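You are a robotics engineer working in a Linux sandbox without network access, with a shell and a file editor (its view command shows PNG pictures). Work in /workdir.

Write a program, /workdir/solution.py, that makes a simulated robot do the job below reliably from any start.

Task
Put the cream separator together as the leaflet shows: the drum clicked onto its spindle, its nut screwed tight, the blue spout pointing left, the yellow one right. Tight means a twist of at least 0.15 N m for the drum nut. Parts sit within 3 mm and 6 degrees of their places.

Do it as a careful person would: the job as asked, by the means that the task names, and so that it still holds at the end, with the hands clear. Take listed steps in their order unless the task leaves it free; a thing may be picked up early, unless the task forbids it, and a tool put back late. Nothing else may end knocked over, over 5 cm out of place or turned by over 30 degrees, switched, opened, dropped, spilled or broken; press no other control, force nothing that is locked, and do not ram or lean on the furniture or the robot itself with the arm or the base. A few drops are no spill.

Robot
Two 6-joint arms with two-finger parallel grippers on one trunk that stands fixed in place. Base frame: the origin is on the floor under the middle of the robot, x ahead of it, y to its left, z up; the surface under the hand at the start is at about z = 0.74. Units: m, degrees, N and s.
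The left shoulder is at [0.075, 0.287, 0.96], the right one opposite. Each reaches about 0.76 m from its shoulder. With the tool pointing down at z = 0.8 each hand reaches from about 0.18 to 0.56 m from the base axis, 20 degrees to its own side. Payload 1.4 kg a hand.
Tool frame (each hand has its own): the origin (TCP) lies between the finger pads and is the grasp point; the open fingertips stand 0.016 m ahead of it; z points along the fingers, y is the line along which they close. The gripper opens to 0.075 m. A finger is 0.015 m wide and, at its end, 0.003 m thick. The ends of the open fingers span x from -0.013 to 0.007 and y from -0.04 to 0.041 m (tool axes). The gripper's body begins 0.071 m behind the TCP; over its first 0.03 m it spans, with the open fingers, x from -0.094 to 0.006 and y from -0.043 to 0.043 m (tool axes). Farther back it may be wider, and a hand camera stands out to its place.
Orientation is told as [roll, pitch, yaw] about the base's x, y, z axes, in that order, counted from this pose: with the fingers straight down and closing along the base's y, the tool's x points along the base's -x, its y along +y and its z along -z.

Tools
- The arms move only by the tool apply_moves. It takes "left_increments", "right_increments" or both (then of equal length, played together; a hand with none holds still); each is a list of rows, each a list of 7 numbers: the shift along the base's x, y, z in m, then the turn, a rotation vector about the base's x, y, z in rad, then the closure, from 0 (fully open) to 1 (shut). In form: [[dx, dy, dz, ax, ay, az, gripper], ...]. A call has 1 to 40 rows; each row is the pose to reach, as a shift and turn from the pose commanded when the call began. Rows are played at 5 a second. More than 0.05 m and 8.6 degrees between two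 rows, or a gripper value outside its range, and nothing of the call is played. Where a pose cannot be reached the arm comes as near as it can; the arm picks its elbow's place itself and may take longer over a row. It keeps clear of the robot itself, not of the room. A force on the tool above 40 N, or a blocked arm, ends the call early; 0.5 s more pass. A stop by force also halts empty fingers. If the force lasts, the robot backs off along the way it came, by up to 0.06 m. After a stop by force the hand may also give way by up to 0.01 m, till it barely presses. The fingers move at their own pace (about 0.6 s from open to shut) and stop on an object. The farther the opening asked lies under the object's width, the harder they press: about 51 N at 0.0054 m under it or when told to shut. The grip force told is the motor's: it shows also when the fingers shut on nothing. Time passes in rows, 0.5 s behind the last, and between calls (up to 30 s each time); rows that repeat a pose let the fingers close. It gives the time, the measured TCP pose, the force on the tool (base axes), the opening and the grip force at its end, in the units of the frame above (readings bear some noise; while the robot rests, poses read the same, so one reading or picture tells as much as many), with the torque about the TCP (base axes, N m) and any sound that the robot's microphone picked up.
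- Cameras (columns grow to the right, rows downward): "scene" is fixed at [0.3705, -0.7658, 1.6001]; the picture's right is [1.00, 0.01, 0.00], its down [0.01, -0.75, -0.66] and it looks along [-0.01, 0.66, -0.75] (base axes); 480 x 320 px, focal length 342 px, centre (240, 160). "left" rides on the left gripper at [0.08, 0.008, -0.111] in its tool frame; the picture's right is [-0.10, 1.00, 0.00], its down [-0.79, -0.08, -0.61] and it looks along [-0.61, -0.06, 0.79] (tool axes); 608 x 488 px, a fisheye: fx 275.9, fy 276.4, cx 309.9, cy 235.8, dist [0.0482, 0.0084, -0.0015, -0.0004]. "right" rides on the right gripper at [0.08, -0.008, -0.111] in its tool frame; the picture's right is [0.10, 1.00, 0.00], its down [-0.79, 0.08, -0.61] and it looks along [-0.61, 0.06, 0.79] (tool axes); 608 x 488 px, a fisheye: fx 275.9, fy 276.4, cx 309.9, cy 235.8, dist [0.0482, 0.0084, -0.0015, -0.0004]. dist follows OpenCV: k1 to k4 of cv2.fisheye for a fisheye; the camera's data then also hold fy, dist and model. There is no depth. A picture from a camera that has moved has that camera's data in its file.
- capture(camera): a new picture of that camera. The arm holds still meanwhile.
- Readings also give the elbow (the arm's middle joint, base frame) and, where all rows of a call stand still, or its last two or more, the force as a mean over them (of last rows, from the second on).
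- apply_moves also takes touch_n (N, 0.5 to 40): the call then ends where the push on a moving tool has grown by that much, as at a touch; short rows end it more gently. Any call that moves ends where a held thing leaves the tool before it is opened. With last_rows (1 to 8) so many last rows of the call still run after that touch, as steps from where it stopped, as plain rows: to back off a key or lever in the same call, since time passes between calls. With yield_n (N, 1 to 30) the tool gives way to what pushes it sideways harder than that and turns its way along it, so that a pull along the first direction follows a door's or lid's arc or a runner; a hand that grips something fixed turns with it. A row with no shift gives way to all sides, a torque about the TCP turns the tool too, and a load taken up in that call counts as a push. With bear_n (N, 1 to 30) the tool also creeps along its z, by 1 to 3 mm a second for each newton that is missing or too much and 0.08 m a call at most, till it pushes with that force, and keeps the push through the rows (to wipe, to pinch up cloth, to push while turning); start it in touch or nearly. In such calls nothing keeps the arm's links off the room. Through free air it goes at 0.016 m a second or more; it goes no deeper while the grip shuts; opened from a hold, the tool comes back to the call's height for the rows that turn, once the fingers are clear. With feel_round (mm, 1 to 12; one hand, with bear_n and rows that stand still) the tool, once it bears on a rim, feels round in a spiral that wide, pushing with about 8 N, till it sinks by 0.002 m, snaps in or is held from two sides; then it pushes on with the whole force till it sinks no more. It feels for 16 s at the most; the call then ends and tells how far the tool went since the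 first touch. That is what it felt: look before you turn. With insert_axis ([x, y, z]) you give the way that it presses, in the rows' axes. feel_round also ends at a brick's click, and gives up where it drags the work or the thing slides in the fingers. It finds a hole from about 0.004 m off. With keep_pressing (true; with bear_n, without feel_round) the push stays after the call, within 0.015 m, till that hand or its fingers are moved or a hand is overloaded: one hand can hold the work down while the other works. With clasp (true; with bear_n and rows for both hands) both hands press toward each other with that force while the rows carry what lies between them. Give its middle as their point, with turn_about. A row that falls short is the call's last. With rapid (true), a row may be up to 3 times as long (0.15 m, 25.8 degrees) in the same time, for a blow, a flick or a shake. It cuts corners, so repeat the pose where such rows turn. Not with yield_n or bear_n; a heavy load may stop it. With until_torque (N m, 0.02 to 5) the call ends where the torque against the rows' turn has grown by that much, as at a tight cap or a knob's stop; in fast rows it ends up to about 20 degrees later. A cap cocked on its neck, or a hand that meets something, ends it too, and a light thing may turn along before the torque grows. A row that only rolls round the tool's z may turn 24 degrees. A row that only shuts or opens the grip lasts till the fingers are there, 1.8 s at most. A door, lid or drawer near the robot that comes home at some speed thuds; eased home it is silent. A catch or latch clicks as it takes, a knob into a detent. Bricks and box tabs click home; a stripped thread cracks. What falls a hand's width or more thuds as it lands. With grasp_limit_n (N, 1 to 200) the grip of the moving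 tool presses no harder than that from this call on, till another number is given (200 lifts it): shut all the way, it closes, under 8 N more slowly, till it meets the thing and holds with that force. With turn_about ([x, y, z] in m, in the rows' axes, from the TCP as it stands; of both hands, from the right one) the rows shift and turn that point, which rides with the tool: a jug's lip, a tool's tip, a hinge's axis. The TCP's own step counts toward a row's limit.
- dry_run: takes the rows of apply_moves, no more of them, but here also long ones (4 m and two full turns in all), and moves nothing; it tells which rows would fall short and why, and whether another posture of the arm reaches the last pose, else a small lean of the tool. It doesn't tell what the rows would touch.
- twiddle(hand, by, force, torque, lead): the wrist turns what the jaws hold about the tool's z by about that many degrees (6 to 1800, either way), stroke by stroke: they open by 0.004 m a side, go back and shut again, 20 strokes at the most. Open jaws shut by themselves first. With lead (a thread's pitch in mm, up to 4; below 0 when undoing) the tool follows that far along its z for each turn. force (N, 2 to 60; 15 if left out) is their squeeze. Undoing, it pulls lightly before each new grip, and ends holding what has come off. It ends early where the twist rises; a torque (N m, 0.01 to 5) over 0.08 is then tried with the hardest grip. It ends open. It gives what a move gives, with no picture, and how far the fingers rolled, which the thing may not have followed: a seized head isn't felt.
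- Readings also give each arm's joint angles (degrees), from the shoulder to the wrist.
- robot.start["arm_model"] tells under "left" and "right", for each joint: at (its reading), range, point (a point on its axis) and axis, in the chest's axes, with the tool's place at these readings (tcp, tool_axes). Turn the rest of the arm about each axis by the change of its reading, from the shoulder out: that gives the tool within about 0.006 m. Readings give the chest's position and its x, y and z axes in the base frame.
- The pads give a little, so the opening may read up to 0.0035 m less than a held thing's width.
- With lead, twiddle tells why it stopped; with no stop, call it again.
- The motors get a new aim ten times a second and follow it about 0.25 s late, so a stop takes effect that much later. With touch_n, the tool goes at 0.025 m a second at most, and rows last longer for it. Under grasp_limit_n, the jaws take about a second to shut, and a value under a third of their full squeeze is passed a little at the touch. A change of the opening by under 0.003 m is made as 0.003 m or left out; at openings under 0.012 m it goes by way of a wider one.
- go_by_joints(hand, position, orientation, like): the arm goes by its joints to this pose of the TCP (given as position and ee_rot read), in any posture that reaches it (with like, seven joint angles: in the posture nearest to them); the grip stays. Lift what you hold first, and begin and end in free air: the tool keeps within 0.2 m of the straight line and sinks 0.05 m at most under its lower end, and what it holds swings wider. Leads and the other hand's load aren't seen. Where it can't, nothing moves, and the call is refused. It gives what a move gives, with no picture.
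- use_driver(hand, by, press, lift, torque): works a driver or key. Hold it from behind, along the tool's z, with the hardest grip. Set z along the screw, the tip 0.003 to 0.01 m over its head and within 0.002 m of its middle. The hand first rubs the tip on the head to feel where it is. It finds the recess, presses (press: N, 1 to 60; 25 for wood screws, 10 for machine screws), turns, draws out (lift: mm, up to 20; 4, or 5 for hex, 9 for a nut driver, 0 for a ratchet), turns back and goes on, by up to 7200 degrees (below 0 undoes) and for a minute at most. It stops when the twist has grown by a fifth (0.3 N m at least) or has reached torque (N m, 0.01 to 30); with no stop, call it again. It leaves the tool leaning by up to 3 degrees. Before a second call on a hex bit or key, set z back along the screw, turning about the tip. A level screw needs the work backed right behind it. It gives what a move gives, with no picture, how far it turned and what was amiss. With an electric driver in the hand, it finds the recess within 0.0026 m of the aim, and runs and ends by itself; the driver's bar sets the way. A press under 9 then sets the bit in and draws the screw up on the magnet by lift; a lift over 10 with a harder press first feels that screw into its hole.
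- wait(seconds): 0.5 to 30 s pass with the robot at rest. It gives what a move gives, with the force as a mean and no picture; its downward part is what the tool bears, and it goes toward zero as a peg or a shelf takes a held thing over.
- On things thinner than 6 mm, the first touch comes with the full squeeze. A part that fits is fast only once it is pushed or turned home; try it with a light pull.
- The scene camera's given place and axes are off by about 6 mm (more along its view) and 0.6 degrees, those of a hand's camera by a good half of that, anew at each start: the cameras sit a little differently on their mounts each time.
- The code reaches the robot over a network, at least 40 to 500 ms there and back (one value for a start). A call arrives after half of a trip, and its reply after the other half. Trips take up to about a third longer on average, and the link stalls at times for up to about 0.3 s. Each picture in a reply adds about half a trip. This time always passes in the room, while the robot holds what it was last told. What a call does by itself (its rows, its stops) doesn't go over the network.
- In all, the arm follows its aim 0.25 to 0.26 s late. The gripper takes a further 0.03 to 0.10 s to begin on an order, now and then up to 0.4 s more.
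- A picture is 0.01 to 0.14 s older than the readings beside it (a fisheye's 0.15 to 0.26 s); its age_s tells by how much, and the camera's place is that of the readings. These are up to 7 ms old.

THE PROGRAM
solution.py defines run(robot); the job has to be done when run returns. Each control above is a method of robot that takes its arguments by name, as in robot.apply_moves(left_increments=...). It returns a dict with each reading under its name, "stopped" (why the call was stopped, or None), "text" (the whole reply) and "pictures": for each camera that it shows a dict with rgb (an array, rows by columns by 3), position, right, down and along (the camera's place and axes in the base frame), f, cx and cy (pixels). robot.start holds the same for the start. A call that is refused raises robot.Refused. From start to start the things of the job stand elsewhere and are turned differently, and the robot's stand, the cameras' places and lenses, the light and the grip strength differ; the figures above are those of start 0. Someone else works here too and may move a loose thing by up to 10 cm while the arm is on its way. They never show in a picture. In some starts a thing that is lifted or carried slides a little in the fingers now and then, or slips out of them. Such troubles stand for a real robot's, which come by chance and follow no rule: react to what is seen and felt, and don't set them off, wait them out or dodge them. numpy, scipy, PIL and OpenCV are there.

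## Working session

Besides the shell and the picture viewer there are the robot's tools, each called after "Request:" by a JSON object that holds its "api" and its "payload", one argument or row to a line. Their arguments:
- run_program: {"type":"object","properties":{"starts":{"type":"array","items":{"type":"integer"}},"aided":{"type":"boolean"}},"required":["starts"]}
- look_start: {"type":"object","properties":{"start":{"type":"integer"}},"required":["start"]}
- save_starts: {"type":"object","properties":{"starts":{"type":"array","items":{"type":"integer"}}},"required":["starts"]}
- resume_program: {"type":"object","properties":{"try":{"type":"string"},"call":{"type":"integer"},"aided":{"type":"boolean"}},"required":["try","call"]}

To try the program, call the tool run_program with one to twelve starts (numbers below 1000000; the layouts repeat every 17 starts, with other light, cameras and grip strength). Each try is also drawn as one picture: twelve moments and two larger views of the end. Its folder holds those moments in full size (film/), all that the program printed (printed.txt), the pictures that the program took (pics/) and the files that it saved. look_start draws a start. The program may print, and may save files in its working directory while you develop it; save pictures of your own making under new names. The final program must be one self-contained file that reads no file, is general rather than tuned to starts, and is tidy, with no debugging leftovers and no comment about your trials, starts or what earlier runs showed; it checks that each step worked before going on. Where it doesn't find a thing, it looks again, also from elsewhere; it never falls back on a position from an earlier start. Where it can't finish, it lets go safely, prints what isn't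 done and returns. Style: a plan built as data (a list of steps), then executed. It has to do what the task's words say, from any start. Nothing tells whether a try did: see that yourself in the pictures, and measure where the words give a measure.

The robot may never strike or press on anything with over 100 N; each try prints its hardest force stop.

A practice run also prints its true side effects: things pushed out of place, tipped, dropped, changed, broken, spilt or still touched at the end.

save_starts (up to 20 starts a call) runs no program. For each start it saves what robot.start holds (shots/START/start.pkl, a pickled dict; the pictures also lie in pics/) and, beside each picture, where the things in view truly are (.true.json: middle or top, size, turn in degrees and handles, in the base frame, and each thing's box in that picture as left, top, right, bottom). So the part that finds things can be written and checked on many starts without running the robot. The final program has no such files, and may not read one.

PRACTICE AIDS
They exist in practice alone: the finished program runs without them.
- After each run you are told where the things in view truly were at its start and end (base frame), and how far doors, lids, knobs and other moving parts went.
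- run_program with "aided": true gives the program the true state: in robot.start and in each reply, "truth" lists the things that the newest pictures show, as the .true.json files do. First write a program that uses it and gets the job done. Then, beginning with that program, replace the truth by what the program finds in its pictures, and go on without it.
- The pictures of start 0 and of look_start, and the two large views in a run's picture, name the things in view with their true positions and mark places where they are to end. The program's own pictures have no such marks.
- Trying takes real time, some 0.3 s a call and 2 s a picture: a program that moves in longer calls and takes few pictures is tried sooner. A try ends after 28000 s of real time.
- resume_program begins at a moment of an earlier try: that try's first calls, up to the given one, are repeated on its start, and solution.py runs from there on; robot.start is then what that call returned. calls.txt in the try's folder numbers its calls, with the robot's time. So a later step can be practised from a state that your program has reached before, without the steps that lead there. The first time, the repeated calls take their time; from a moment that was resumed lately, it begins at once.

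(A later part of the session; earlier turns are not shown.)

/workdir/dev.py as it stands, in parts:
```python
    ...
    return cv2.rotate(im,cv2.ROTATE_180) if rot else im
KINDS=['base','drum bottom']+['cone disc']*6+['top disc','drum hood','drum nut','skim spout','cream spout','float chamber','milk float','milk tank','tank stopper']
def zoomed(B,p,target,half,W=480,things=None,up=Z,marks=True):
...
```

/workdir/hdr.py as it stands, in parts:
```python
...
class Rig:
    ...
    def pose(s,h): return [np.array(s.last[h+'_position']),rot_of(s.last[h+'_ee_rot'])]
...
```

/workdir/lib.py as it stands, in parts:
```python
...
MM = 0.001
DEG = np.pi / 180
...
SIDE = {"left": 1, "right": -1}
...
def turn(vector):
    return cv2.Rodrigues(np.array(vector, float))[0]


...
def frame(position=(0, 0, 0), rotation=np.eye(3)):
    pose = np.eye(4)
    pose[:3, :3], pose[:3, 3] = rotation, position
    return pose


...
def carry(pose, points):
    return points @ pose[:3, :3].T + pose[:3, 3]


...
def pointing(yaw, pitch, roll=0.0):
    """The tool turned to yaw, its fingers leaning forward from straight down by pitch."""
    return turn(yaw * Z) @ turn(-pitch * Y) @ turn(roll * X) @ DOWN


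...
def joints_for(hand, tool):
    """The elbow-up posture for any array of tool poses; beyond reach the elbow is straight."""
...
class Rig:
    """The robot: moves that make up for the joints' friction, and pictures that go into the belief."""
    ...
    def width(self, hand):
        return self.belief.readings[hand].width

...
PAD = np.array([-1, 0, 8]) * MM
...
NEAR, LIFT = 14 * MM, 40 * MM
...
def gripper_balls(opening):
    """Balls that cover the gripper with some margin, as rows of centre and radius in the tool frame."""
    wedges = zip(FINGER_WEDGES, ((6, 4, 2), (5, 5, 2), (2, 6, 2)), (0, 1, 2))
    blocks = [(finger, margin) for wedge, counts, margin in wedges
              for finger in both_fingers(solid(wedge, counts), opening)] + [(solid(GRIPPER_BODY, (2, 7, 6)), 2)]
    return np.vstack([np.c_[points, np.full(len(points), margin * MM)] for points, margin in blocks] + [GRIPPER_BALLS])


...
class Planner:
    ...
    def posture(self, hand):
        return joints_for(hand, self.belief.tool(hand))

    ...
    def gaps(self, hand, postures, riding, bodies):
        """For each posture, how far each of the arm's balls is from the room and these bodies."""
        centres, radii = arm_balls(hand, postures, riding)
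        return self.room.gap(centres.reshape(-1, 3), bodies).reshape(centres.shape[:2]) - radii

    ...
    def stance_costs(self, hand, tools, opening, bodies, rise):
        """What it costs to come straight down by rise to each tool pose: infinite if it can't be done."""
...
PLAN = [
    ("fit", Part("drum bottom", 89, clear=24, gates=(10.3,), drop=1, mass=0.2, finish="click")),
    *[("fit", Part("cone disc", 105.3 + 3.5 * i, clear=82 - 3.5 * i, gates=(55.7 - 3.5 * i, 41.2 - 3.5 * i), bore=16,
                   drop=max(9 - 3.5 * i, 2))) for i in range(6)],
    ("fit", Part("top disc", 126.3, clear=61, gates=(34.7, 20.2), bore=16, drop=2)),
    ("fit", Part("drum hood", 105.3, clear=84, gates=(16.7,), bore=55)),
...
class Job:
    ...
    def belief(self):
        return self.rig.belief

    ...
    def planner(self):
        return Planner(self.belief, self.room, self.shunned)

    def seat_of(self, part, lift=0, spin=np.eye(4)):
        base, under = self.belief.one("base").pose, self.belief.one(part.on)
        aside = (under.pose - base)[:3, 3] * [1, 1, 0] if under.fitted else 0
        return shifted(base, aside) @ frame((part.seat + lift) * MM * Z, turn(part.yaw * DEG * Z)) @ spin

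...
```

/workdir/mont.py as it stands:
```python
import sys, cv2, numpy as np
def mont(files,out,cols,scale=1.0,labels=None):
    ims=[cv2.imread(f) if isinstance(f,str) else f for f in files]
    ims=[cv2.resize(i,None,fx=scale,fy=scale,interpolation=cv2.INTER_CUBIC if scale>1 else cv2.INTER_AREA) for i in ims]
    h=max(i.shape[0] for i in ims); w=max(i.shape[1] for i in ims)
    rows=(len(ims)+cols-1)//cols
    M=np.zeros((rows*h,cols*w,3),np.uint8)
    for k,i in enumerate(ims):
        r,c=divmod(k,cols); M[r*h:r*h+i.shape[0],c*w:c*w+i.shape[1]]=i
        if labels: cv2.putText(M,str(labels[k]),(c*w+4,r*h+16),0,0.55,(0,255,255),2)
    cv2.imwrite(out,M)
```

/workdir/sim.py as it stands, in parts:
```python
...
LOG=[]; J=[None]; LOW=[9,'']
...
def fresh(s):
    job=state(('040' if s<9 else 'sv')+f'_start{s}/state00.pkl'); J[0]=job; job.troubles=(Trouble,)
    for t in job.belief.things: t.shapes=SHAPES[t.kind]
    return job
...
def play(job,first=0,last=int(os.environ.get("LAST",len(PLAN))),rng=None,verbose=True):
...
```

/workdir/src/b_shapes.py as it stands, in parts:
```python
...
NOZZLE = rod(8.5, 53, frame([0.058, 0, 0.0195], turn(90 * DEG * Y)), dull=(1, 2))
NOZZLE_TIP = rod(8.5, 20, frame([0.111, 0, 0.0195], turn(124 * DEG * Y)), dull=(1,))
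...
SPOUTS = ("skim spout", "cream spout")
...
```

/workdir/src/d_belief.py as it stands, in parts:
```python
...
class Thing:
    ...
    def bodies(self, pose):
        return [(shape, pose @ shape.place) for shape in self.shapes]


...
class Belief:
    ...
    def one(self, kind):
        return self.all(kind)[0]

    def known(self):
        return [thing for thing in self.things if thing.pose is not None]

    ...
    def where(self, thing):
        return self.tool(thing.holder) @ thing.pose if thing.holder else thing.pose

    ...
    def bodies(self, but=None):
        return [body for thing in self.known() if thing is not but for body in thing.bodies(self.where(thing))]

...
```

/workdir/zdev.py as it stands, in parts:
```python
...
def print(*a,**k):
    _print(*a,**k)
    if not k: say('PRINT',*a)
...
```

View /workdir/v/a.png

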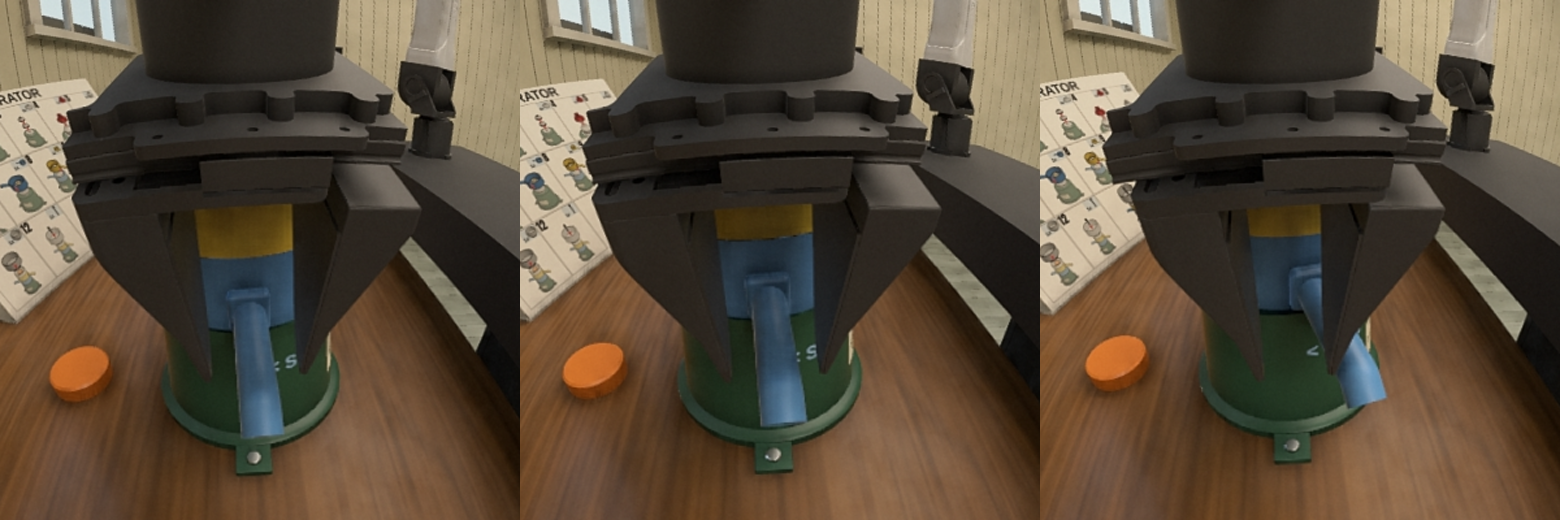

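```bash
cd /workdir && cat sim.py; cat zdev.py; cat rep.py
```

```text
"""kinematic dry run of the plan on a saved survey"""
from dev import *
import builtins
LOG=[]; J=[None]; LOW=[9,'']
def setq(rig,hand,q,w=None):
    rd=dict(rig.belief.readings); rd[hand]=Reading(q,np.zeros(6),rd[hand].width if w is None else w); rig.belief.readings=rd; rig.commands[hand]=q
def move(rig,hand,postures,pace,free=True):
    job=J[0]; P=subdivided(hand,np.vstack([rig.joints(hand),postures]),8*MM)
    if joint_room(P).min()<-0.5*DEG: LOG.append(f'LIMIT{joint_room(P).min()/DEG:.0f}'+sys._getframe(1).f_code.co_name+str(np.minimum(P-JOINT_LOW,JOINT_HIGH-P).min(0).argmin()))
    T=joints_for(hand,np.array([rig.belief.true_tool(hand,q)[0] for q in P[::2]]))
    held=rig.belief.held(hand)
    c=job.planner.clearance(hand,T,gripper_balls(round(rig.width(hand),3)),rig.belief.bodies(but=held)).min()
    if c<LOW[0] and sys._getframe(1).f_code.co_name!='screw' and not (sys._getframe(2).f_code.co_name=='urge' and rig.width(hand)<0.02): LOW[:]=c,sys._getframe(1).f_code.co_name+'/'+sys._getframe(2).f_code.co_name
    if held and free and not job.on_stack(held) and sys._getframe(2).f_code.co_name not in('insert',):
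        R=job.planner.riding(hand)[len(gripper_balls(round(rig.width(hand),3))):]; cs=arm_balls(hand,T,R)[0][:,:len(R)].reshape(-1,3); cs=cs[cs[:,2]>TABLE+(0.056 if held.kind in ON_PEGS+('tank stopper',) else 0.02)]
        if len(cs) and (c:=job.room.gap(cs,rig.belief.bodies(but=held)).min())<0.004: LOG.append(f'HELD{c*1000:.0f}{sys._getframe(1).f_code.co_name}')
    DIST[0]+=len(paced(hand,P,pace))
    setq(rig,hand,np.array(postures[-1]))
DIST=[0]
Rig.move=move
Rig.reaches=lambda *a: True
def set_opening(rig,hand,o,force=200):
    rig.closure[hand]=float(np.clip(1-o/OPEN,0,1)); setq(rig,hand,rig.joints(hand),J[0].grasp.grip.width*MM if o==0 else min(o,OPEN))
Rig.set_opening=set_opening
def press(rig,hand,tool,f): setq(rig,hand,rig.belief.joints_to(hand,tool)); rig.sounds+='snap'
Rig.press=press
def wind(rig,hand,tools):
    P=np.array([rig.belief.joints_to(hand,t) for t in tools])
    if joint_room(P).min()<0: LOG.append('WINDLIMIT')
    setq(rig,hand,P[-1]); W[0]+=1; return 1.0*(J[0].lifted(rig.belief.one('drum nut'),PLAN[9][1])<0.2)
W=[0]
Rig.wind=wind
def look(job,hand,wanted=None): job.picture=types.SimpleNamespace(eye=(job.belief.tool(hand)@MOUNT[hand])[:3,3]); N[0]+=1; return set(job.belief.known())
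N=[0]
Job.look=look; Job.check_stack=lambda job: None
lib.find_yaw=lambda B,P,t: t.pose
def search(job,thing,part=None): thing.missed=False
Job.search=search
ap=Job.approach
def approach(job,thing,g):
    if g: LOG.append(f'{g.hand[0]}{g.cost:.1f}'+('S' if g.stage is not None else ''))
    return ap(job,thing,g)
Job.approach=approach
lib.print=lambda *a: LOG.append('!'+' '.join(map(str,a)))
def fresh(s):
    job=state(('040' if s<9 else 'sv')+f'_start{s}/state00.pkl'); J[0]=job; job.troubles=(Trouble,)
    for t in job.belief.things: t.shapes=SHAPES[t.kind]
    return job
def shove(job,thing,rng,far=0.1):
    B=job.belief; old=thing.pose
    for _ in range(300):
        a=rng.uniform(0,7); new=shifted(old,rng.uniform(0.04,far)*np.array([np.cos(a),np.sin(a),0]))
        skin=np.vstack([carry(p,s.skin(8*MM)) for s,p in thing.bodies(new)]); skin[:,2]=np.maximum(skin[:,2],TABLE+9*MM)
        if job.room.gap(skin,B.bodies(but=thing)).min()>8*MM and job.room.to_edge[grid_cells(skin)].min()>0 and skin[:,0].min()>0.17: thing.pose=new; return True
def play(job,first=0,last=int(os.environ.get("LAST",len(PLAN))),rng=None,verbose=True):
    out=[]
    for i in range(first,last):
        action,part=PLAN[i]; LOG.clear(); LOW[:]=9,''; t=time.time()
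        if rng is not None and action=='fit' and part.kind not in ON_PEGS+('tank stopper',) and rng.random()<0.5:
            if shove(job,job.belief.one(part.kind),rng): LOG.append('~')
        if action=='aim':
            th=job.belief.one(part.kind); th.pose=th.pose@frame(rotation=turn(RANDOM.choice([-12,12])*DEG*Z))
        try: getattr(job,action)(part); ok=True
        except Trouble as e: ok=False; LOG[:]=list(dict.fromkeys(LOG))+['FAILED']
        if LOG: out.append(f"{part.kind.split()[0 if 'spout' in part.kind or 'top' in part.kind[:3] else -1][:4]}:"+','.join(LOG)+(f'[{LOW[0]*1000:.0f} {LOW[1]}]' if LOW[0]<-0.0005 else '')+(f'({time.time()-t:.0f}s)' if time.time()-t>8 else ''))
        if not ok: break
    return ' '.join(out)
if __name__=='__main__':
    for a in sys.argv[1:]:
        s=int(a); job=fresh(s%17); t=time.time(); DIST[0]=N[0]=0
        print(s,play(job,rng=np.random.default_rng(s) if s>=17 else None),f'| {time.time()-t:.0f}s rows{DIST[0]} looks{N[0]}',flush=True)


# ================= dev only
import pickle,os,json,time,sys
np.set_printoptions(suppress=True,linewidth=200,precision=1)
class Spy:
    def __init__(s,r,n=0): s.r=r; s.start=r.start; s.Refused=r.Refused; s.n=n; s.t=0
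    def __getattr__(s,name):
        f=getattr(s.r,name)
        def g(**kw):
            r=f(**kw); s.n+=1; s.t=r.get('t',s.t)
            if name not in('capture','dry_run'):
                x=' | '.join(l for l in r['text'].split('\n') if not l.startswith(('stops so far','t:','left_','right_','chest','left joints','right joints')))
                if x: say('NOTE',x[:400])
            if name=='dry_run' and 'short' in r['text']: say('DRY',r['text'][:300])
            return r
        return g
SPY=[None]; LOGF=open('trace.txt','w') if 'runs/' in os.getcwd() or 1 else None
def say(*a): print(f'[{SPY[0].n} {SPY[0].t:.0f}]',*a,file=LOGF,flush=True)
def rel(job,t):
    p=inverse(job.belief.one('base').pose)@job.belief.where(t); return f'{p[:3,3]*1000} tilt{p[:2,2]/DEG} yaw{heading(p[:,0])/DEG:.0f}'
def short(k): return k.split()[0][:4] if 'spout' in k or k.startswith('top') else k.split()[-1][:4]
def wrap_method(cls,name,before=None,after=None):
    f=getattr(cls,name)
    def g(self,*a,**k):
        if before: before(self,*a,**k)
        r=f(self,*a,**k)
        if after: after(self,r,*a,**k)
        return r
    setattr(cls,name,g)
CUR={}
def after_pic(rig,p,hand): CUR['pic']=p
QS={}
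wrap_method(Belief,'see',after=lambda B,q,p,t,*a: QS.__setitem__(t,q))
wrap_method(Job,'look',before=lambda *a: QS.clear())
_print=print
def print(*a,**k):
    _print(*a,**k)
    if not k: say('PRINT',*a)
def after_look(job,_,hand,*a):
    Q=QS
    p=CUR['pic']; B=job.belief; t=B.held(hand) or CUR.get('thing') or B.one('base')
    if t.pose is None: t=B.one('base')
    say('look',hand[0],' '.join(f'{short(k.kind)}{q:.2f}'.replace('0.','.') +'!'*k.missed for k,q in Q.items() if q is not None and (q<0.5 and not k.fitted or k is t or k.kind=='base')),' '.join(f'<{short(k.kind)}{q or 0:.2f}>' for k,q in Q.items() if k.fitted and k.kind!='base' and (q or 0)<0.5 and in_plain_view(B,p,k)),'|',short(t.kind),rel(job,t))
    E=np.vstack([B.visible_edges(p,x,B.where(x))[0] for x in B.known()])
    pickle.dump(dict(jpg=cv2.imencode('.png',np.ascontiguousarray(p.rgb[...,::-1]))[1],focal=p.focal,centre=p.centre,bend=p.bend,pose=p.pose,edges=E.astype(np.float32),target=carry(B.where(t),t.middle),half=t.body.reach*1.3+0.025,things=[(x.kind,B.where(x),x.holder) for x in B.known()],tool=B.tool(hand),width=job.rig.width(hand),hand=hand),open(f'look{SPY[0].n:04}.pkl','wb'))
def after_move(rig,r,hand,postures,pace,free=True):
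    t=rig.belief.held(hand)
    if t and JOB and norm(rig.belief.where(t)[:2,3]-rig.belief.one('base').pose[:2,3])<0.03 or not free: say('  move',pace*1000,'err',(tool_at(hand,rig.joints(hand))-tool_at(hand,np.array(postures[-1])))[:3,3]*1000,rel(JOB[0],t) if t else '','F',np.array(rig.reply.get(hand+'_mean force',rig.reply[hand+'_contact_force'])))
def before_take(job,thing,g):
    if not g: return
    CUR['thing']=thing; T=thing.pose@g.pose
    say('TAKE',thing.kind,g.hand,f'cost{g.cost:.1f} w{g.grip.width} tilt{np.arctan2(g.pose[2,0],-g.pose[2,2])/-DEG:.0f} h{g.pose[2,3]*1000:.0f}',T[:3,3]*1000,joints_for(g.hand,T)/DEG,'STAGE' if g.stage is not None else '')
JOB=[]
wrap_method(Job,'chart',before=lambda job,P: pickle.dump([(dict(rgb=p.rgb,f=p.focal[0],fy=p.focal[1],cx=p.centre[0]+.5,cy=p.centre[1]+.5,dist=p.bend[:4][::-1]),p.hand,{h:vars(r) for h,r in p.readings.items()}) for p in P],open('survey.pkl','wb')))
wrap_method(Job,'push',after=lambda job,r,t,part,f: say('  push',f,rel(job,t)))
wrap_method(Rig,'picture',after=after_pic); wrap_method(Job,'look',after=after_look); wrap_method(Rig,'move',after=after_move); wrap_method(Job,'approach',before=before_take)
wrap_method(Rig,'set_opening',after=lambda rig,r,hand,o,force=200: say('  grip',f'{o*1000:.0f}->{rig.width(hand)*1000:.1f} {rig.reply[hand+"_grip_force"]}N') if o==0 else None)
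def after_play(rig,r,hand,commands,**k):
    F=np.array(rig.reply[hand+'_contact_force'])
    if norm(F)>16: say('  FORCE',F)
wrap_method(Rig,'play',after=after_play)
SERVO=open('servo.txt','w')
def before_learn(sv,q,d,trail):
    if JOB:
        rig=JOB[0].rig; hand=[h for h in SIDE if rig.servos[h] is sv][0]; t=rig.belief.held(hand)
        print(hand,(t.kind if t else 'none').replace(' ','_'),*np.round(np.r_[rig.joints(hand)/DEG,d,trail/DEG,sv.trail(q,d)/DEG],2),file=SERVO,flush=True)
wrap_method(Servo,'learn',before=before_learn)
wrap_method(Rig,'rub',after=lambda rig,r,hand,*a,**k: say('  RUB',rel(JOB[0],rig.belief.held(hand))))
wrap_method(Rig,'wind',after=lambda rig,r,hand,tools: say('  wind',f'{difference(tools[-1],tools[0])[5]/DEG:.0f} twist {r:.2f} T',rig.reply[hand+'_ft_torque'][2],rig.sounds))
def truth_now(job,kind):
    if 'truth' not in SPY[0].start: return
    T=SPY[0].capture(camera='scene')['truth']
    say('TRUTH',[(t['name'],t['centre'],t['yaw'],t['tilt'],t['foot_top_z']) for t in T if t['name']==kind and t['centre'][2]>0.8])
PERSIST=Job.persist
wrap_method(Job,'persist',after=lambda job,r,w,t,step,**k: truth_now(job,step.kind))
wrap_method(Job,'search',before=lambda job,t,*a: say('SEARCH',t.kind),after=lambda job,r,t,*a: say('  found',t.pose is not None and rel(job,t)))
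wrap_method(Job,'guesses_round',after=lambda job,L,place,within,P,*a: say('  guesses',within,len(P),' ; '.join(f'{g.merit:.2f} {g.pose[:3,3]*1000} {g.pose[:2,2]/DEG}' for g in L[:4])))
wrap_method(Job,'tank_miss',after=lambda job,r: say('  tank at',-r[:2]*1000,'sd',np.sqrt(np.diag(job.belief.covariance)[job.belief.one('milk tank').slot[:2]])*1000))
class Pk(pickle.Pickler):
    def persistent_id(s,o):
        if isinstance(o,Spy): return 'robot'
        if o is SPY[0].Refused: return 'robot'
        if isinstance(o,Turned): return ('shape',ALLSH().index(o))
    def reducer_override(s,o):
        if isinstance(o,type) and globals().get(o.__name__) is o and o.__module__==__name__: return (eval,(o.__name__,))
        return NotImplemented
def ALLSH(): return [x for v in SHAPES.values() for x in v if x is not NOZZLE_TIP]+[PEG,COLLAR,HOLDER,COLUMN,TRUNK,NOZZLE_TIP]
class Un(pickle.Unpickler):
    def persistent_load(s,i): return SPY[0] if i=='robot' else ALLSH()[i[1]]
    def find_class(s,m,n):
        if n=='eval': return lambda x: globals()[x]
        return super().find_class(m,n)
def checkpoint(job,i):
    with open(f'state{i:02}.pkl','wb') as f: Pk(f).dump((job,i,SPY[0].n,SPY[0].t))
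    say('CHECKPOINT',i,'call',SPY[0].n)
def off(job,t):
    b=job.belief.one('base').pose[:2,3]; b=np.round((b-[0.005,0.03])/0.05)*0.05+[0.005,0.03]
    c=np.array(t['centre'][:2])-b-('spout' in t['name'])*0.039*np.array([np.cos(t['yaw']*DEG),np.sin(t['yaw']*DEG)])
    return [int(round(x*1000)) for x in c]
def truth_all(job):
    if 'truth' in SPY[0].start: say('END',[(short(t['name']),*off(job,t),int(t['yaw']),t['tilt'],t['foot_top_z'][0]) for t in SPY[0].capture(camera='scene')['truth'] if t['name'] in SHAPES])
def fixup(job):
    if not hasattr(job.belief,'scenery'): job.belief.scenery=job.room.fixtures[3:]+[(Slab(job.room.board[1],0.011),frame([*job.room.board[0][:2,3],TABLE],job.room.board[0][:3,:3]))]
    for t in job.belief.things: t.shapes=SHAPES[t.kind]
    job.troubles=(Trouble,SPY[0].Refused,ValueError)
    if not hasattr(job,'shunned'):
        job.shunned={h:[] for h in SIDE}; job.hand='left'; job.belief.one('base').fitted=True
        for t in job.belief.things: t.missed=t.faint=False
def run(robot):
    if MAXTRIES: PERSIST.__defaults__=(MAXTRIES,)
    SPY[0]=spy=Spy(robot)
    if RESUME: job,first,spy.n,spy.t=Un(open('/workdir/runs/'+RESUME,'rb')).load(); JOB.append(job); fixup(job)
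    else:
        job=Job(spy); JOB.append(job); job.survey(); first=0
        say('survey',job.belief.one('base').pose[:3,3]*1000,[t.kind for t in job.belief.things if t.pose is None])
    try:
        if 'before' in globals(): first=before(job)
        for i in range(first,LAST):
            checkpoint(job,i); getattr(job,PLAN[i][0])(PLAN[i][1])
        checkpoint(job,LAST)
        if 'extra' in globals(): extra(job)
    except job.troubles as e: print('TROUBLE',e)
    if LAST==len(PLAN): job.withdraw(); truth_all(job)
import sys,glob,re
for a in sys.argv[1:]:
    for d in sorted(glob.glob(f'/workdir/runs/{a}_*')):
        print('==',d.split('/')[-1]); L=open(d+'/trace.txt').read().split('\n')
        for l in L:
            if re.search('PRINT|SEARCH|found|NOTE|FORCE|RUB|END|DRY|survey|STAGE',l): print(l[:260])
        print(' '.join(m[1]+':'+m[2] for l in L if (m:=re.search(r'TAKE \S+ (\S{2})\S* \S+ cost(\S+)',l))), '| last',L[-2][:14])
```

```bash
cd /workdir && export OMP_NUM_THREADS=1 OPENBLAS_NUM_THREADS=1 && cat dev.py && cat > forks.py <<'EOF'
from sim import *
PARTS={p.kind:p for a,p in PLAN if a=='fit'}
def table(job,thing):
    pl=job.planner; pad=carry(NOZZLE.place,0.9*NOZZLE.height*Z)
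    keys=[(r,y,p) for r in (0,-25,25) for y in (0,180) for p in range(-60,61,15)]
    rots=[turn(r*DEG*X)@pointing(y*DEG,p*DEG) for r,y,p in keys]
    poses=np.array([frame(pad-R@PAD,R) for R in rots]); out=[]
    for hand in SIDE:
        c=pl.stance_costs(hand,thing.pose@poses,0.035,job.belief.bodies(),LIFT)+np.abs(poses[:,2,1])
        for i in np.flatnonzero(np.isfinite(c)):
            rest=[b for t in job.belief.known() for b in t.bodies(t.pose) if not (t is thing and b[0] in (NOZZLE,NOZZLE_TIP))]
            g=min(pl.gaps(hand,joints_for(hand,(thing.pose@poses[i])[None]),gripper_balls(o),rest).min() for o in (0.035,0.018))
            out.append((c[i],hand[0],keys[i],g*1000))
    return sorted(out)
for s in range(17):
    job=fresh(s); B=job.belief
    for t in B.things:
        if t.kind!='base' and t.kind not in ('milk tank','float chamber','milk float','tank stopper'): t.pose=job.seat_of(PARTS[t.kind]); t.fitted=True
    for full in (0,1):
        if full:
            for k in ('milk tank','float chamber','milk float','tank stopper'): t=B.one(k); t.pose=job.seat_of(PARTS[k]); t.fitted=True
        for k in SPOUTS:
            T=table(job,B.one(k)); ok=[t for t in T if t[3]>9]
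            f=lambda t:f'{t[0]:.1f}{t[1]}{t[2]} g{t[3]:.0f}'.replace(', ',',')
            print(s,np.round(B.one('base').pose[:2,3],2),full,k[:4],f(T[0]),'|',f(ok[0]) if ok else None,len(ok))
EOF
python3 forks.py
```

```text
import glob,pickle,json,time,sys
import types
src=''.join(open(f).read() for f in sorted(glob.glob('/workdir/src/[a-y]_*.py')))
import os
if open('/workdir/lib.py').read()!=src:
    open(f'/workdir/lib.{os.getpid()}','w').write(src); os.replace(f'/workdir/lib.{os.getpid()}','/workdir/lib.py')
from lib import *
import lib
from mont import mont
np.set_printoptions(suppress=True,linewidth=200,precision=2)
def pose_of(r,h): return frame(r[h+'_position'],Rotation.from_euler('xyz',r[h+'_ee_rot'],degrees=True).as_matrix()@DOWN)
def old_pics(f):
    L=pickle.load(open(f,'rb')); out=[]; cmd={}
    for e in L:
        cmd[e['h']]=joints_for(e['h'],frame(*e['cmd']))
        if e['kind']=='cap':
            rd={}
            for h in SIDE:
                q=joints_for(h,pose_of(e['r'],h)); rd[h]=Reading(q,cmd.get(h,q)-q,e['r'][h+'_width'])
            out.append(Picture(e['pic'],e['h'],rd))
    return out
def truth(s):
    tr={}
    for c in ['scene','left','right']:
        for t in json.load(open(f'/workdir/shots/{s%17}/pics/000_{c}.true.json'))['things']: tr[(t['name'],tuple(t['centre']))]=t
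    return [t for t in tr.values() if t['name'] in SHAPES]
def true_pose(t):
    p=np.array([*t['centre'][:2],t['foot_top_z'][0]]); R=turn(t['yaw']*DEG*Z)
    if 'spout' in t['name']: p-=0.039*R[:,0]
    return frame(p,R)
def draw(B,pic,scale=2,things=None,rot=True):
    im=cv2.resize(np.ascontiguousarray(pic.rgb[:370,:,::-1]),None,fx=scale,fy=scale,interpolation=cv2.INTER_CUBIC)
    for t in things or B.known():
        for u,v in pic.project(B.visible_edges(pic,t,B.where(t))[0]): cv2.circle(im,(int(round((u+.5)*scale-.5)),int(round((v+.5)*scale-.5))),0 if scale<3 else 1,(255,0,255),-1)
    return cv2.rotate(im,cv2.ROTATE_180) if rot else im
KINDS=['base','drum bottom']+['cone disc']*6+['top disc','drum hood','drum nut','skim spout','cream spout','float chamber','milk float','milk tank','tank stopper']
def zoomed(B,p,target,half,W=480,things=None,up=Z,marks=True):
    o=p.eye; a=target-o; D=norm(a); a=a/D; r=unit(np.cross(a,up)); d=np.cross(a,r); f=W/2/(half/D)
    u,v=np.meshgrid(np.arange(W)-W/2,np.arange(W)-W/2)
    m=p.project(o+(a+u[...,None]/f*r+v[...,None]/f*d)).astype(np.float32)
    im=cv2.remap(np.ascontiguousarray(p.rgb[...,::-1]),m[...,0],m[...,1],cv2.INTER_LANCZOS4)
    for t in (things or B.known()) if marks else []:
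        c=B.visible_edges(p,t,B.where(t))[0]-o
        for x,y,z in zip(c@r,c@d,c@a):
            if z>0: cv2.circle(im,(int(round(x/z*f+W/2)),int(round(y/z*f+W/2))),1,(255,0,255),-1)
    return im

def load(f):
    x=pickle.load(open(f,'rb'))
    for t in (x[0] if isinstance(x,tuple) else x).things: t.shapes=SHAPES[t.kind]; t.body=t.shapes[0]
    return x
def ALLSH(): return [x for v in SHAPES.values() for x in v if x is not NOZZLE_TIP]+[PEG,COLLAR,HOLDER,COLUMN,TRUNK,NOZZLE_TIP]
class Un(pickle.Unpickler):
    def persistent_load(s,i): return None if i=='robot' else ALLSH()[i[1]]
    def find_class(s,m,n):
        if n=='eval': return lambda x: getattr(lib,x)
        return super().find_class(m,n)
def state(f):
    job=Un(open('/workdir/runs/'+f,'rb')).load()[0]
    if not hasattr(job,'shunned'): job.shunned={h:[] for h in SIDE}
    if not hasattr(job.belief,'scenery'): job.belief.scenery=job.room.fixtures[3:]+[(Slab(job.room.board[1],0.011),frame([*job.room.board[0][:2,3],TABLE],job.room.board[0][:3,:3]))]
    return job
def logged(f):
    """Belief and Picture rebuilt from a logged look; the arm's errors are frozen."""
    d=pickle.load(open(f,'rb')); h=d['hand']; B=Belief([k for k,_,_ in d['things']])
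    B.covariance*=0; B.errors={x:np.zeros(36) for x in SIDE}
    q=joints_for(h,d['tool']); B.readings={x:Reading(q,np.zeros(6),d['width']) for x in SIDE}
    B.errors[h][SEAT]=difference(inverse(d['tool'])@d['pose'],MOUNT[h])
    for t,(k,pose,holder) in zip(B.things,d['things']): t.pose=pose
    p=Picture(dict(rgb=cv2.imdecode(d['jpg'],1)[...,::-1],f=d['focal'][0],fy=d['focal'][1],cx=d['centre'][0]+.5,cy=d['centre'][1]+.5,dist=d['bend'][:4][::-1]),h,B.readings)
    B.attend(p); return B,p
def try_shapes(kind,files,profiles,dev=(1.5,1.5,2,1)):
    L=[logged(f) for f in files]; P0=[B.one(kind).pose for B,p in L]
    for name,shape in profiles.items():
        qs=[]
        for (B,p),pose in zip(L,P0):
            t=B.one(kind); t.body=shape; t.shapes=[shape]+t.shapes[1:]; B.suppose(t,pose,spread(*dev)); qs.append(B.see(p,t,9) or 0)
        print(name,np.round(np.mean(qs),3),np.round(qs,2))
0 [0.4  0.08] 0 skim 0.2l(0,180,15) g3 | 0.2l(0,0,-15) g40 19
0 [0.4  0.08] 0 crea 0.1r(0,180,15) g24 | 0.1r(0,180,15) g24 17
0 [0.4  0.08] 1 skim 0.5l(0,0,-45) g28 | 0.5l(0,0,-45) g28 8
0 [0.4  0.08] 1 crea 0.6r(0,180,60) g27 | 0.6r(0,180,60) g27 4
1 [0.46 0.08] 0 skim 0.2l(0,180,15) g3 | 0.2l(0,0,-15) g40 16
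1 [0.46 0.08] 0 crea 0.2r(0,180,30) g29 | 0.2r(0,180,30) g29 19
1 [0.46 0.08] 1 skim 0.5l(0,0,-45) g28 | 0.5l(0,0,-45) g28 6
1 [0.46 0.08] 1 crea 0.6r(0,180,60) g27 | 0.6r(0,180,60) g27 7
2 [0.36 0.03] 0 skim 0.2l(0,180,15) g3 | 0.2l(0,180,30) g24 24
2 [0.36 0.03] 0 crea 0.0r(0,180,0) g11 | 0.0r(0,180,0) g11 27
2 [0.36 0.03] 1 skim 0.6l(0,0,-45) g28 | 0.6l(0,0,-45) g28 9
2 [0.36 0.03] 1 crea 0.7r(0,180,60) g27 | 0.7r(0,180,60) g27 9
3 [0.4  0.03] 0 skim 0.2l(0,180,15) g3 | 0.3l(0,180,30) g24 21
3 [0.4  0.03] 0 crea 0.1r(0,180,15) g24 | 0.1r(0,180,15) g24 25
3 [0.4  0.03] 1 skim 0.6l(0,0,-45) g28 | 0.6l(0,0,-45) g28 9
3 [0.4  0.03] 1 crea 0.7r(0,180,60) g27 | 0.7r(0,180,60) g27 9
4 [0.4  0.03] 0 skim 0.2l(0,180,15) g3 | 0.2l(0,180,30) g24 21
4 [0.4  0.03] 0 crea 0.1r(0,180,15) g24 | 0.1r(0,180,15) g24 25
4 [0.4  0.03] 1 skim 0.6l(0,0,-45) g28 | 0.6l(0,0,-45) g28 9
4 [0.4  0.03] 1 crea 0.7r(0,180,60) g27 | 0.7r(0,180,60) g27 9
5 [ 0.4  -0.02] 0 skim 0.2l(0,180,15) g3 | 0.2l(0,180,30) g24 22
5 [ 0.4  -0.02] 0 crea 0.1r(0,180,15) g24 | 0.1r(0,180,15) g24 27
5 [ 0.4  -0.02] 1 skim 0.7l(0,180,60) g29 | 0.7l(0,180,60) g29 9
5 [ 0.4  -0.02] 1 crea 0.6r(0,0,-45) g28 | 0.6r(0,0,-45) g28 9
6 [0.4  0.03] 0 skim 0.2l(0,180,15) g3 | 0.2l(0,180,30) g24 21
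6 [0.4  0.03] 0 crea 0.1r(0,180,15) g24 | 0.1r(0,180,15) g24 24
6 [0.4  0.03] 1 skim 0.6l(0,0,-45) g28 | 0.6l(0,0,-45) g28 9
6 [0.4  0.03] 1 crea 0.7r(0,180,60) g27 | 0.7r(0,180,60) g27 9
7 [0.36 0.08] 0 skim 0.2l(0,180,15) g3 | 0.2l(0,0,0) g29 21
7 [0.36 0.08] 0 crea 0.1r(0,180,15) g24 | 0.1r(0,180,15) g24 17
7 [0.36 0.08] 1 skim 0.5l(0,0,-45) g28 | 0.5l(0,0,-45) g28 9
7 [0.36 0.08] 1 crea 0.6r(0,180,60) g27 | 0.6r(0,180,60) g27 3
8 [ 0.51 -0.02] 0 skim 0.3l(0,180,30) g24 | 0.3l(0,180,30) g24 16
8 [ 0.51 -0.02] 0 crea 0.4r(0,0,-30) g41 | 0.4r(0,0,-30) g41 17
8 [ 0.51 -0.02] 1 skim 0.6l(0,0,-45) g28 | 0.6l(0,0,-45) g28 7
8 [ 0.51 -0.02] 1 crea 0.6r(0,0,-45) g28 | 0.6r(0,0,-45) g28 6
9 [ 0.36 -0.02] 0 skim 0.1l(0,180,15) g3 | 0.2l(0,180,30) g24 19
9 [ 0.36 -0.02] 0 crea 0.1r(0,180,15) g24 | 0.1r(0,180,15) g24 26
9 [ 0.36 -0.02] 1 skim 0.7l(0,180,60) g29 | 0.7l(0,180,60) g29 9
9 [ 0.36 -0.02] 1 crea 0.6r(0,0,-45) g28 | 0.6r(0,0,-45) g28 9
10 [0.36 0.03] 0 skim 0.2l(0,180,15) g3 | 0.2l(0,180,30) g24 23
10 [0.36 0.03] 0 crea 0.0r(0,180,0) g11 | 0.0r(0,180,0) g11 27
10 [0.36 0.03] 1 skim 0.6l(0,0,-45) g28 | 0.6l(0,0,-45) g28 9
10 [0.36 0.03] 1 crea 0.7r(0,180,60) g27 | 0.7r(0,180,60) g27 9
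11 [ 0.36 -0.02] 0 skim 0.1r(0,0,15) g9 | 0.2l(0,180,30) g24 20
11 [ 0.36 -0.02] 0 crea 0.1r(0,180,15) g24 | 0.1r(0,180,15) g24 26
11 [ 0.36 -0.02] 1 skim 0.7l(0,180,60) g29 | 0.7l(0,180,60) g29 9
11 [ 0.36 -0.02] 1 crea 0.6r(0,0,-45) g28 | 0.6r(0,0,-45) g28 9
12 [0.36 0.08] 0 skim 0.2l(0,180,15) g3 | 0.2l(0,0,-15) g40 24
12 [0.36 0.08] 0 crea 0.1l(0,0,15) g29 | 0.1l(0,0,15) g29 18
12 [0.36 0.08] 1 skim 0.5l(0,0,-45) g28 | 0.5l(0,0,-45) g28 9
12 [0.36 0.08] 1 crea 0.6r(0,180,60) g27 | 0.6r(0,180,60) g27 3
13 [0.4  0.13] 0 skim 0.2l(0,0,0) g36 | 0.2l(0,0,0) g36 15
13 [0.4  0.13] 0 crea 0.1l(0,0,15) g29 | 0.1l(0,0,15) g29 16
13 [0.4  0.13] 1 skim 0.5l(0,0,-45) g28 | 0.5l(0,0,-45) g28 5
13 [0.4  0.13] 1 crea 0.5r(0,180,60) g27 | 0.5r(0,180,60) g27 3
14 [0.36 0.03] 0 skim 0.2l(0,180,15) g3 | 0.2l(0,180,30) g24 22
14 [0.36 0.03] 0 crea 0.1r(0,180,15) g24 | 0.1r(0,180,15) g24 26
14 [0.36 0.03] 1 skim 0.6l(0,0,-45) g28 | 0.6l(0,0,-45) g28 9
14 [0.36 0.03] 1 crea 0.7r(0,180,60) g27 | 0.7r(0,180,60) g27 9
15 [0.4  0.03] 0 skim 0.2l(0,180,15) g3 | 0.2l(0,180,30) g24 21
15 [0.4  0.03] 0 crea 0.1r(0,180,15) g24 | 0.1r(0,180,15) g24 25
15 [0.4  0.03] 1 skim 0.6l(0,0,-45) g28 | 0.6l(0,0,-45) g28 9
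15 [0.4  0.03] 1 crea 0.7r(0,180,60) g27 | 0.7r(0,180,60) g27 9
16 [0.4  0.13] 0 skim 0.2l(0,0,0) g35 | 0.2l(0,0,0) g35 15
16 [0.4  0.13] 0 crea 0.1l(0,0,15) g29 | 0.1l(0,0,15) g29 16
16 [0.4  0.13] 1 skim 0.5l(0,0,-45) g28 | 0.5l(0,0,-45) g28 6
16 [0.4  0.13] 1 crea 0.5r(0,180,60) g27 | 0.5r(0,180,60) g27 3
```

```bash
cd /workdir && export OMP_NUM_THREADS=1 OPENBLAS_NUM_THREADS=1 && grep -n "def find_yaw" -A14 src/f_finding.py; grep -n "def bodies" -A8 src/*.py; grep -n "def gap" -A16 src/e_room.py; cat > rear.py <<'EOF'
from sim import *
import sim
so=Rig.set_opening
def set_opening2(rig,hand,o,force=200):
    job=J[0]; caller=sys._getframe(1).f_code.co_name
    if caller in ('take','let_go','swing','screw'):
        before=rig.width(hand); so(rig,hand,o,force); after=rig.width(hand)
        q=job.planner.posture(hand)[None]; best=(9,'')
        for w in (before,after):
            balls=gripper_balls(round(w,3)); balls=balls[balls[:,2]<-30*MM]
            for t in job.belief.known():
                g=job.planner.gaps(hand,q,balls,t.bodies(job.belief.where(t)))[:,:len(balls)].min()
                g0=job.planner.gaps(hand,q,balls,[])[:,:len(balls)].min()
                best=min(best,(g,t.kind.replace(' ','_') if g<g0 else 'room'))
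        if best[0]<8*MM and (tag:=f'<{caller} {best[1]} {best[0]*1000:.0f}>') not in LOG: LOG.append(tag)
    else: so(rig,hand,o,force)
Rig.set_opening=set_opening2
if __name__=='__main__':
    import re
    for a in sys.argv[1:]:
        s=int(a); job=fresh(s%17); r=play(job,rng=np.random.default_rng(s) if s>=17 else None)
        print(s,' '.join(x for x in re.split(r' (?=\w+:)',r) if '<' in x or 'FAIL' in x),flush=True)
EOF
(python3 rear.py 0 2 4 6 8 10 12 14 16 > rear_a.txt 2>&1 &) ; timeout 570 python3 rear.py 1 3 5 7 9 11 13 15 > rear_b.txt 2>&1; cat rear_a.txt rear_b.txt
```

```text
93:def find_yaw(belief, pictures, thing):
94-    """The thing's pose turned to where its nozzle shows or, for the base, its lugs and their screws."""
95-    def votes(marks, hue):
96-        points = carry(thing.pose, (about(2, yaws) @ marks.T).transpose(0, 2, 1)).reshape(-1, 3)
97-        bodies = belief.bodies(but=thing) + [(thing.body, thing.pose)]
98-        return hue_votes(belief, pictures, points, hue, bodies).reshape(len(yaws), -1).mean(1)
99-
100-    yaws = np.arange(-180, 180) * DEG
101-    if thing.kind == "base":
102-        lugs = np.array([[x, side * r, 5] for side in (1, -1) for r in (78, 92) for x in (-9, 9)]) * MM
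103-        screws = np.array([[0, side * 84, 7] for side in (1, -1)]) * MM
104-        merit = (votes(lugs, "green") + votes(screws, "grey")) * (np.abs(yaws) < 60 * DEG)
105-    else:
106-        shares = np.linspace(0.25, 0.95, 4)[:, None]
107-        merit = sum(votes(carry(tube.place, shares * tube.height * Z), thing.hue) for tube in (NOZZLE, NOZZLE_TIP))
src/d_belief.py:26:    def bodies(self, pose):
src/d_belief.py-27-        return [(shape, pose @ shape.place) for shape in self.shapes]
src/d_belief.py-28-
src/d_belief.py-29-
src/d_belief.py-30-# An arm's errors: joint offsets, sag under weight, backlash, the place of its foot, the camera's
src/d_belief.py-31-# mount, and a slack that changes as the arm moves.
src/d_belief.py-32-OFFSET, SAG, LASH, FOOT, SEAT, SLACK = (slice(6 * i, 6 * i + 6) for i in range(6))
src/d_belief.py-33-ARM_GUESS = np.r_[np.zeros(6), np.array([0, 0.04, 0, 0.28, 0.28, 0]) * DEG,
src/d_belief.py-34-                  [-0.35, -0.04, -0.03, -0.05, -0.22, -0.2], np.zeros(18)]
--
src/d_belief.py:209:    def bodies(self, but=None):
src/d_belief.py-210-        return [body for thing in self.known() if thing is not but for body in thing.bodies(self.where(thing))]
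src/d_belief.py-211-
src/d_belief.py-212-    def screens(self, thing):
src/d_belief.py-213-        """All that may hide a thing."""
src/d_belief.py-214-        return self.bodies(but=thing) + self.scenery
src/d_belief.py-215-
src/d_belief.py-216-    def visible_edges(self, picture, thing, pose):
src/d_belief.py-217-        """A thing's edges at this pose, without those that anything hides."""
114:    def gap(self, points, bodies):
115-        """How far each point is from the room and these bodies. What is tall leans back as a leaflet does."""
116-        height = points[:, 2] - TABLE
117-        gap = np.minimum(height, stand_gap(points))
118-        gap = np.minimum(gap, block_gap(self.to_tall[grid_cells(points - 0.22 * height[:, None] * X)], height - 0.36))
119-        if self.board:
120-            gap = np.minimum(gap, block_gap(self.beside_board(points), points[:, 2] - BOARD))
121-        across = np.ascontiguousarray(points[:, 1])
122-        for shape, pose in self.fixtures + bodies:
123-            middle = carry(pose, shape.height / 2 * Z)
124-            near = np.flatnonzero(np.abs(across - middle[1]) < shape.reach + AROUND)
125-            near = near[norm(points[near] - middle) < shape.reach + AROUND]
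126-            gap[near] = np.minimum(gap[near], shape.gap(carry(inverse(pose), points[near])))
127-        return gap
0 bott:r2.4,<take room 3>,l0.3,<take drum_bottom 4>,<let_go drum_bottom 4> hood:l0.1,<take drum_bottom 6> crea:l0.5,<take skim_spout 5> floa:l1.7,<take skim_spout 7>[-2 pass_gate/insert]
2 bott:r0.5,<take drum_bottom 4>,<let_go drum_bottom 4> floa:l2.6S,<take room 3>(9s)
4 bott:l4.5S,<take room 2>,<let_go drum_bottom 4>,r2.4,<take room 5>,l0.3,<take drum_bottom 4>(9s) hood:l0.0,<take room 7> floa:l2.1,<take base 8>[-1 pass_gate/insert]
6 bott:l0.5,<take drum_bottom 4>,<let_go drum_bottom 4> nut:l0.4,<take milk_tank 4> floa:l0.9S,<take drum_hood 2>(9s)
8 bott:r4.9S,<take base 3>,r2.4,r1.4,<take drum_bottom 7>,<let_go drum_bottom 7>(10s) hood:r0.2,<take base 5> tank:l1.5,<take milk_tank 5>,<let_go milk_tank 5>
10 bott:l5.0S,r3.0,<take room 5>,l0.3,<take drum_bottom 4>,<let_go drum_bottom 4>[-2 glide/rise](16s) hood:l0.2,<take base 3>
12 bott:l3.9,<take base 2>,l0.3,<take drum_bottom 4>,<let_go drum_bottom 4> disc:r1.0,<take room 5> floa:l0.8S,<take drum_hood 3>(12s) skim:l0.1,<swing cream_spout 3>,<let_go cream_spout 3>
1 bott:l0.5,<take drum_bottom 4>,<let_go drum_bottom 4> hood:l0.0,<take skim_spout 7>
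3 bott:r4.3S,r2.4,<take room 5>,l0.3,<take drum_bottom 4>,<let_go drum_bottom 4>(11s)
5 bott:l3.1,<take base 1>,r0.3,<take drum_bottom 4>,<let_go drum_bottom 4> disc:r0.2,<take tank_stopper 3> skim:l0.1,<swing cream_spout 3>,<let_go cream_spout 3>
7 bott:r3.8,<take drum_hood 3>,HELD1lift,l0.3,<take drum_bottom 4>,<let_go drum_bottom 4>
9 bott:r5.0S,r2.9,l0.4,<take drum_bottom 4>,<let_go drum_bottom 4>(13s) disc:r0.2,<take tank_stopper 5> hood:l0.6,<take base 4> floa:r2.6S,<take room 3>,<let_go base 3> skim:l0.2,<swing cream_spout 3>,<let_go cream_spout 3>
11 bott:l3.5,r0.3,<take drum_bottom 4>,<let_go drum_bottom 4> crea:l0.9,<take skim_spout 6> floa:r1.0,<take base 6>
13 bott:l0.5,<take drum_bottom 4>,<let_go drum_bottom 4> nut:l1.4,<take base 2> skim:l0.3,<take room 6> skim:l0.2,<swing cream_spout 3>,<let_go cream_spout 3>
15 bott:r4.5S,<take room 4>,r2.3,l0.3,<take drum_bottom 4>,<let_go drum_bottom 4>(12s) nut:l0.5,<take base 3> skim:l0.1,<swing cream_spout 3>,<let_go cream_spout 3> tank:l1.8,<take milk_tank 5>,<let_go milk_tank 5>
```

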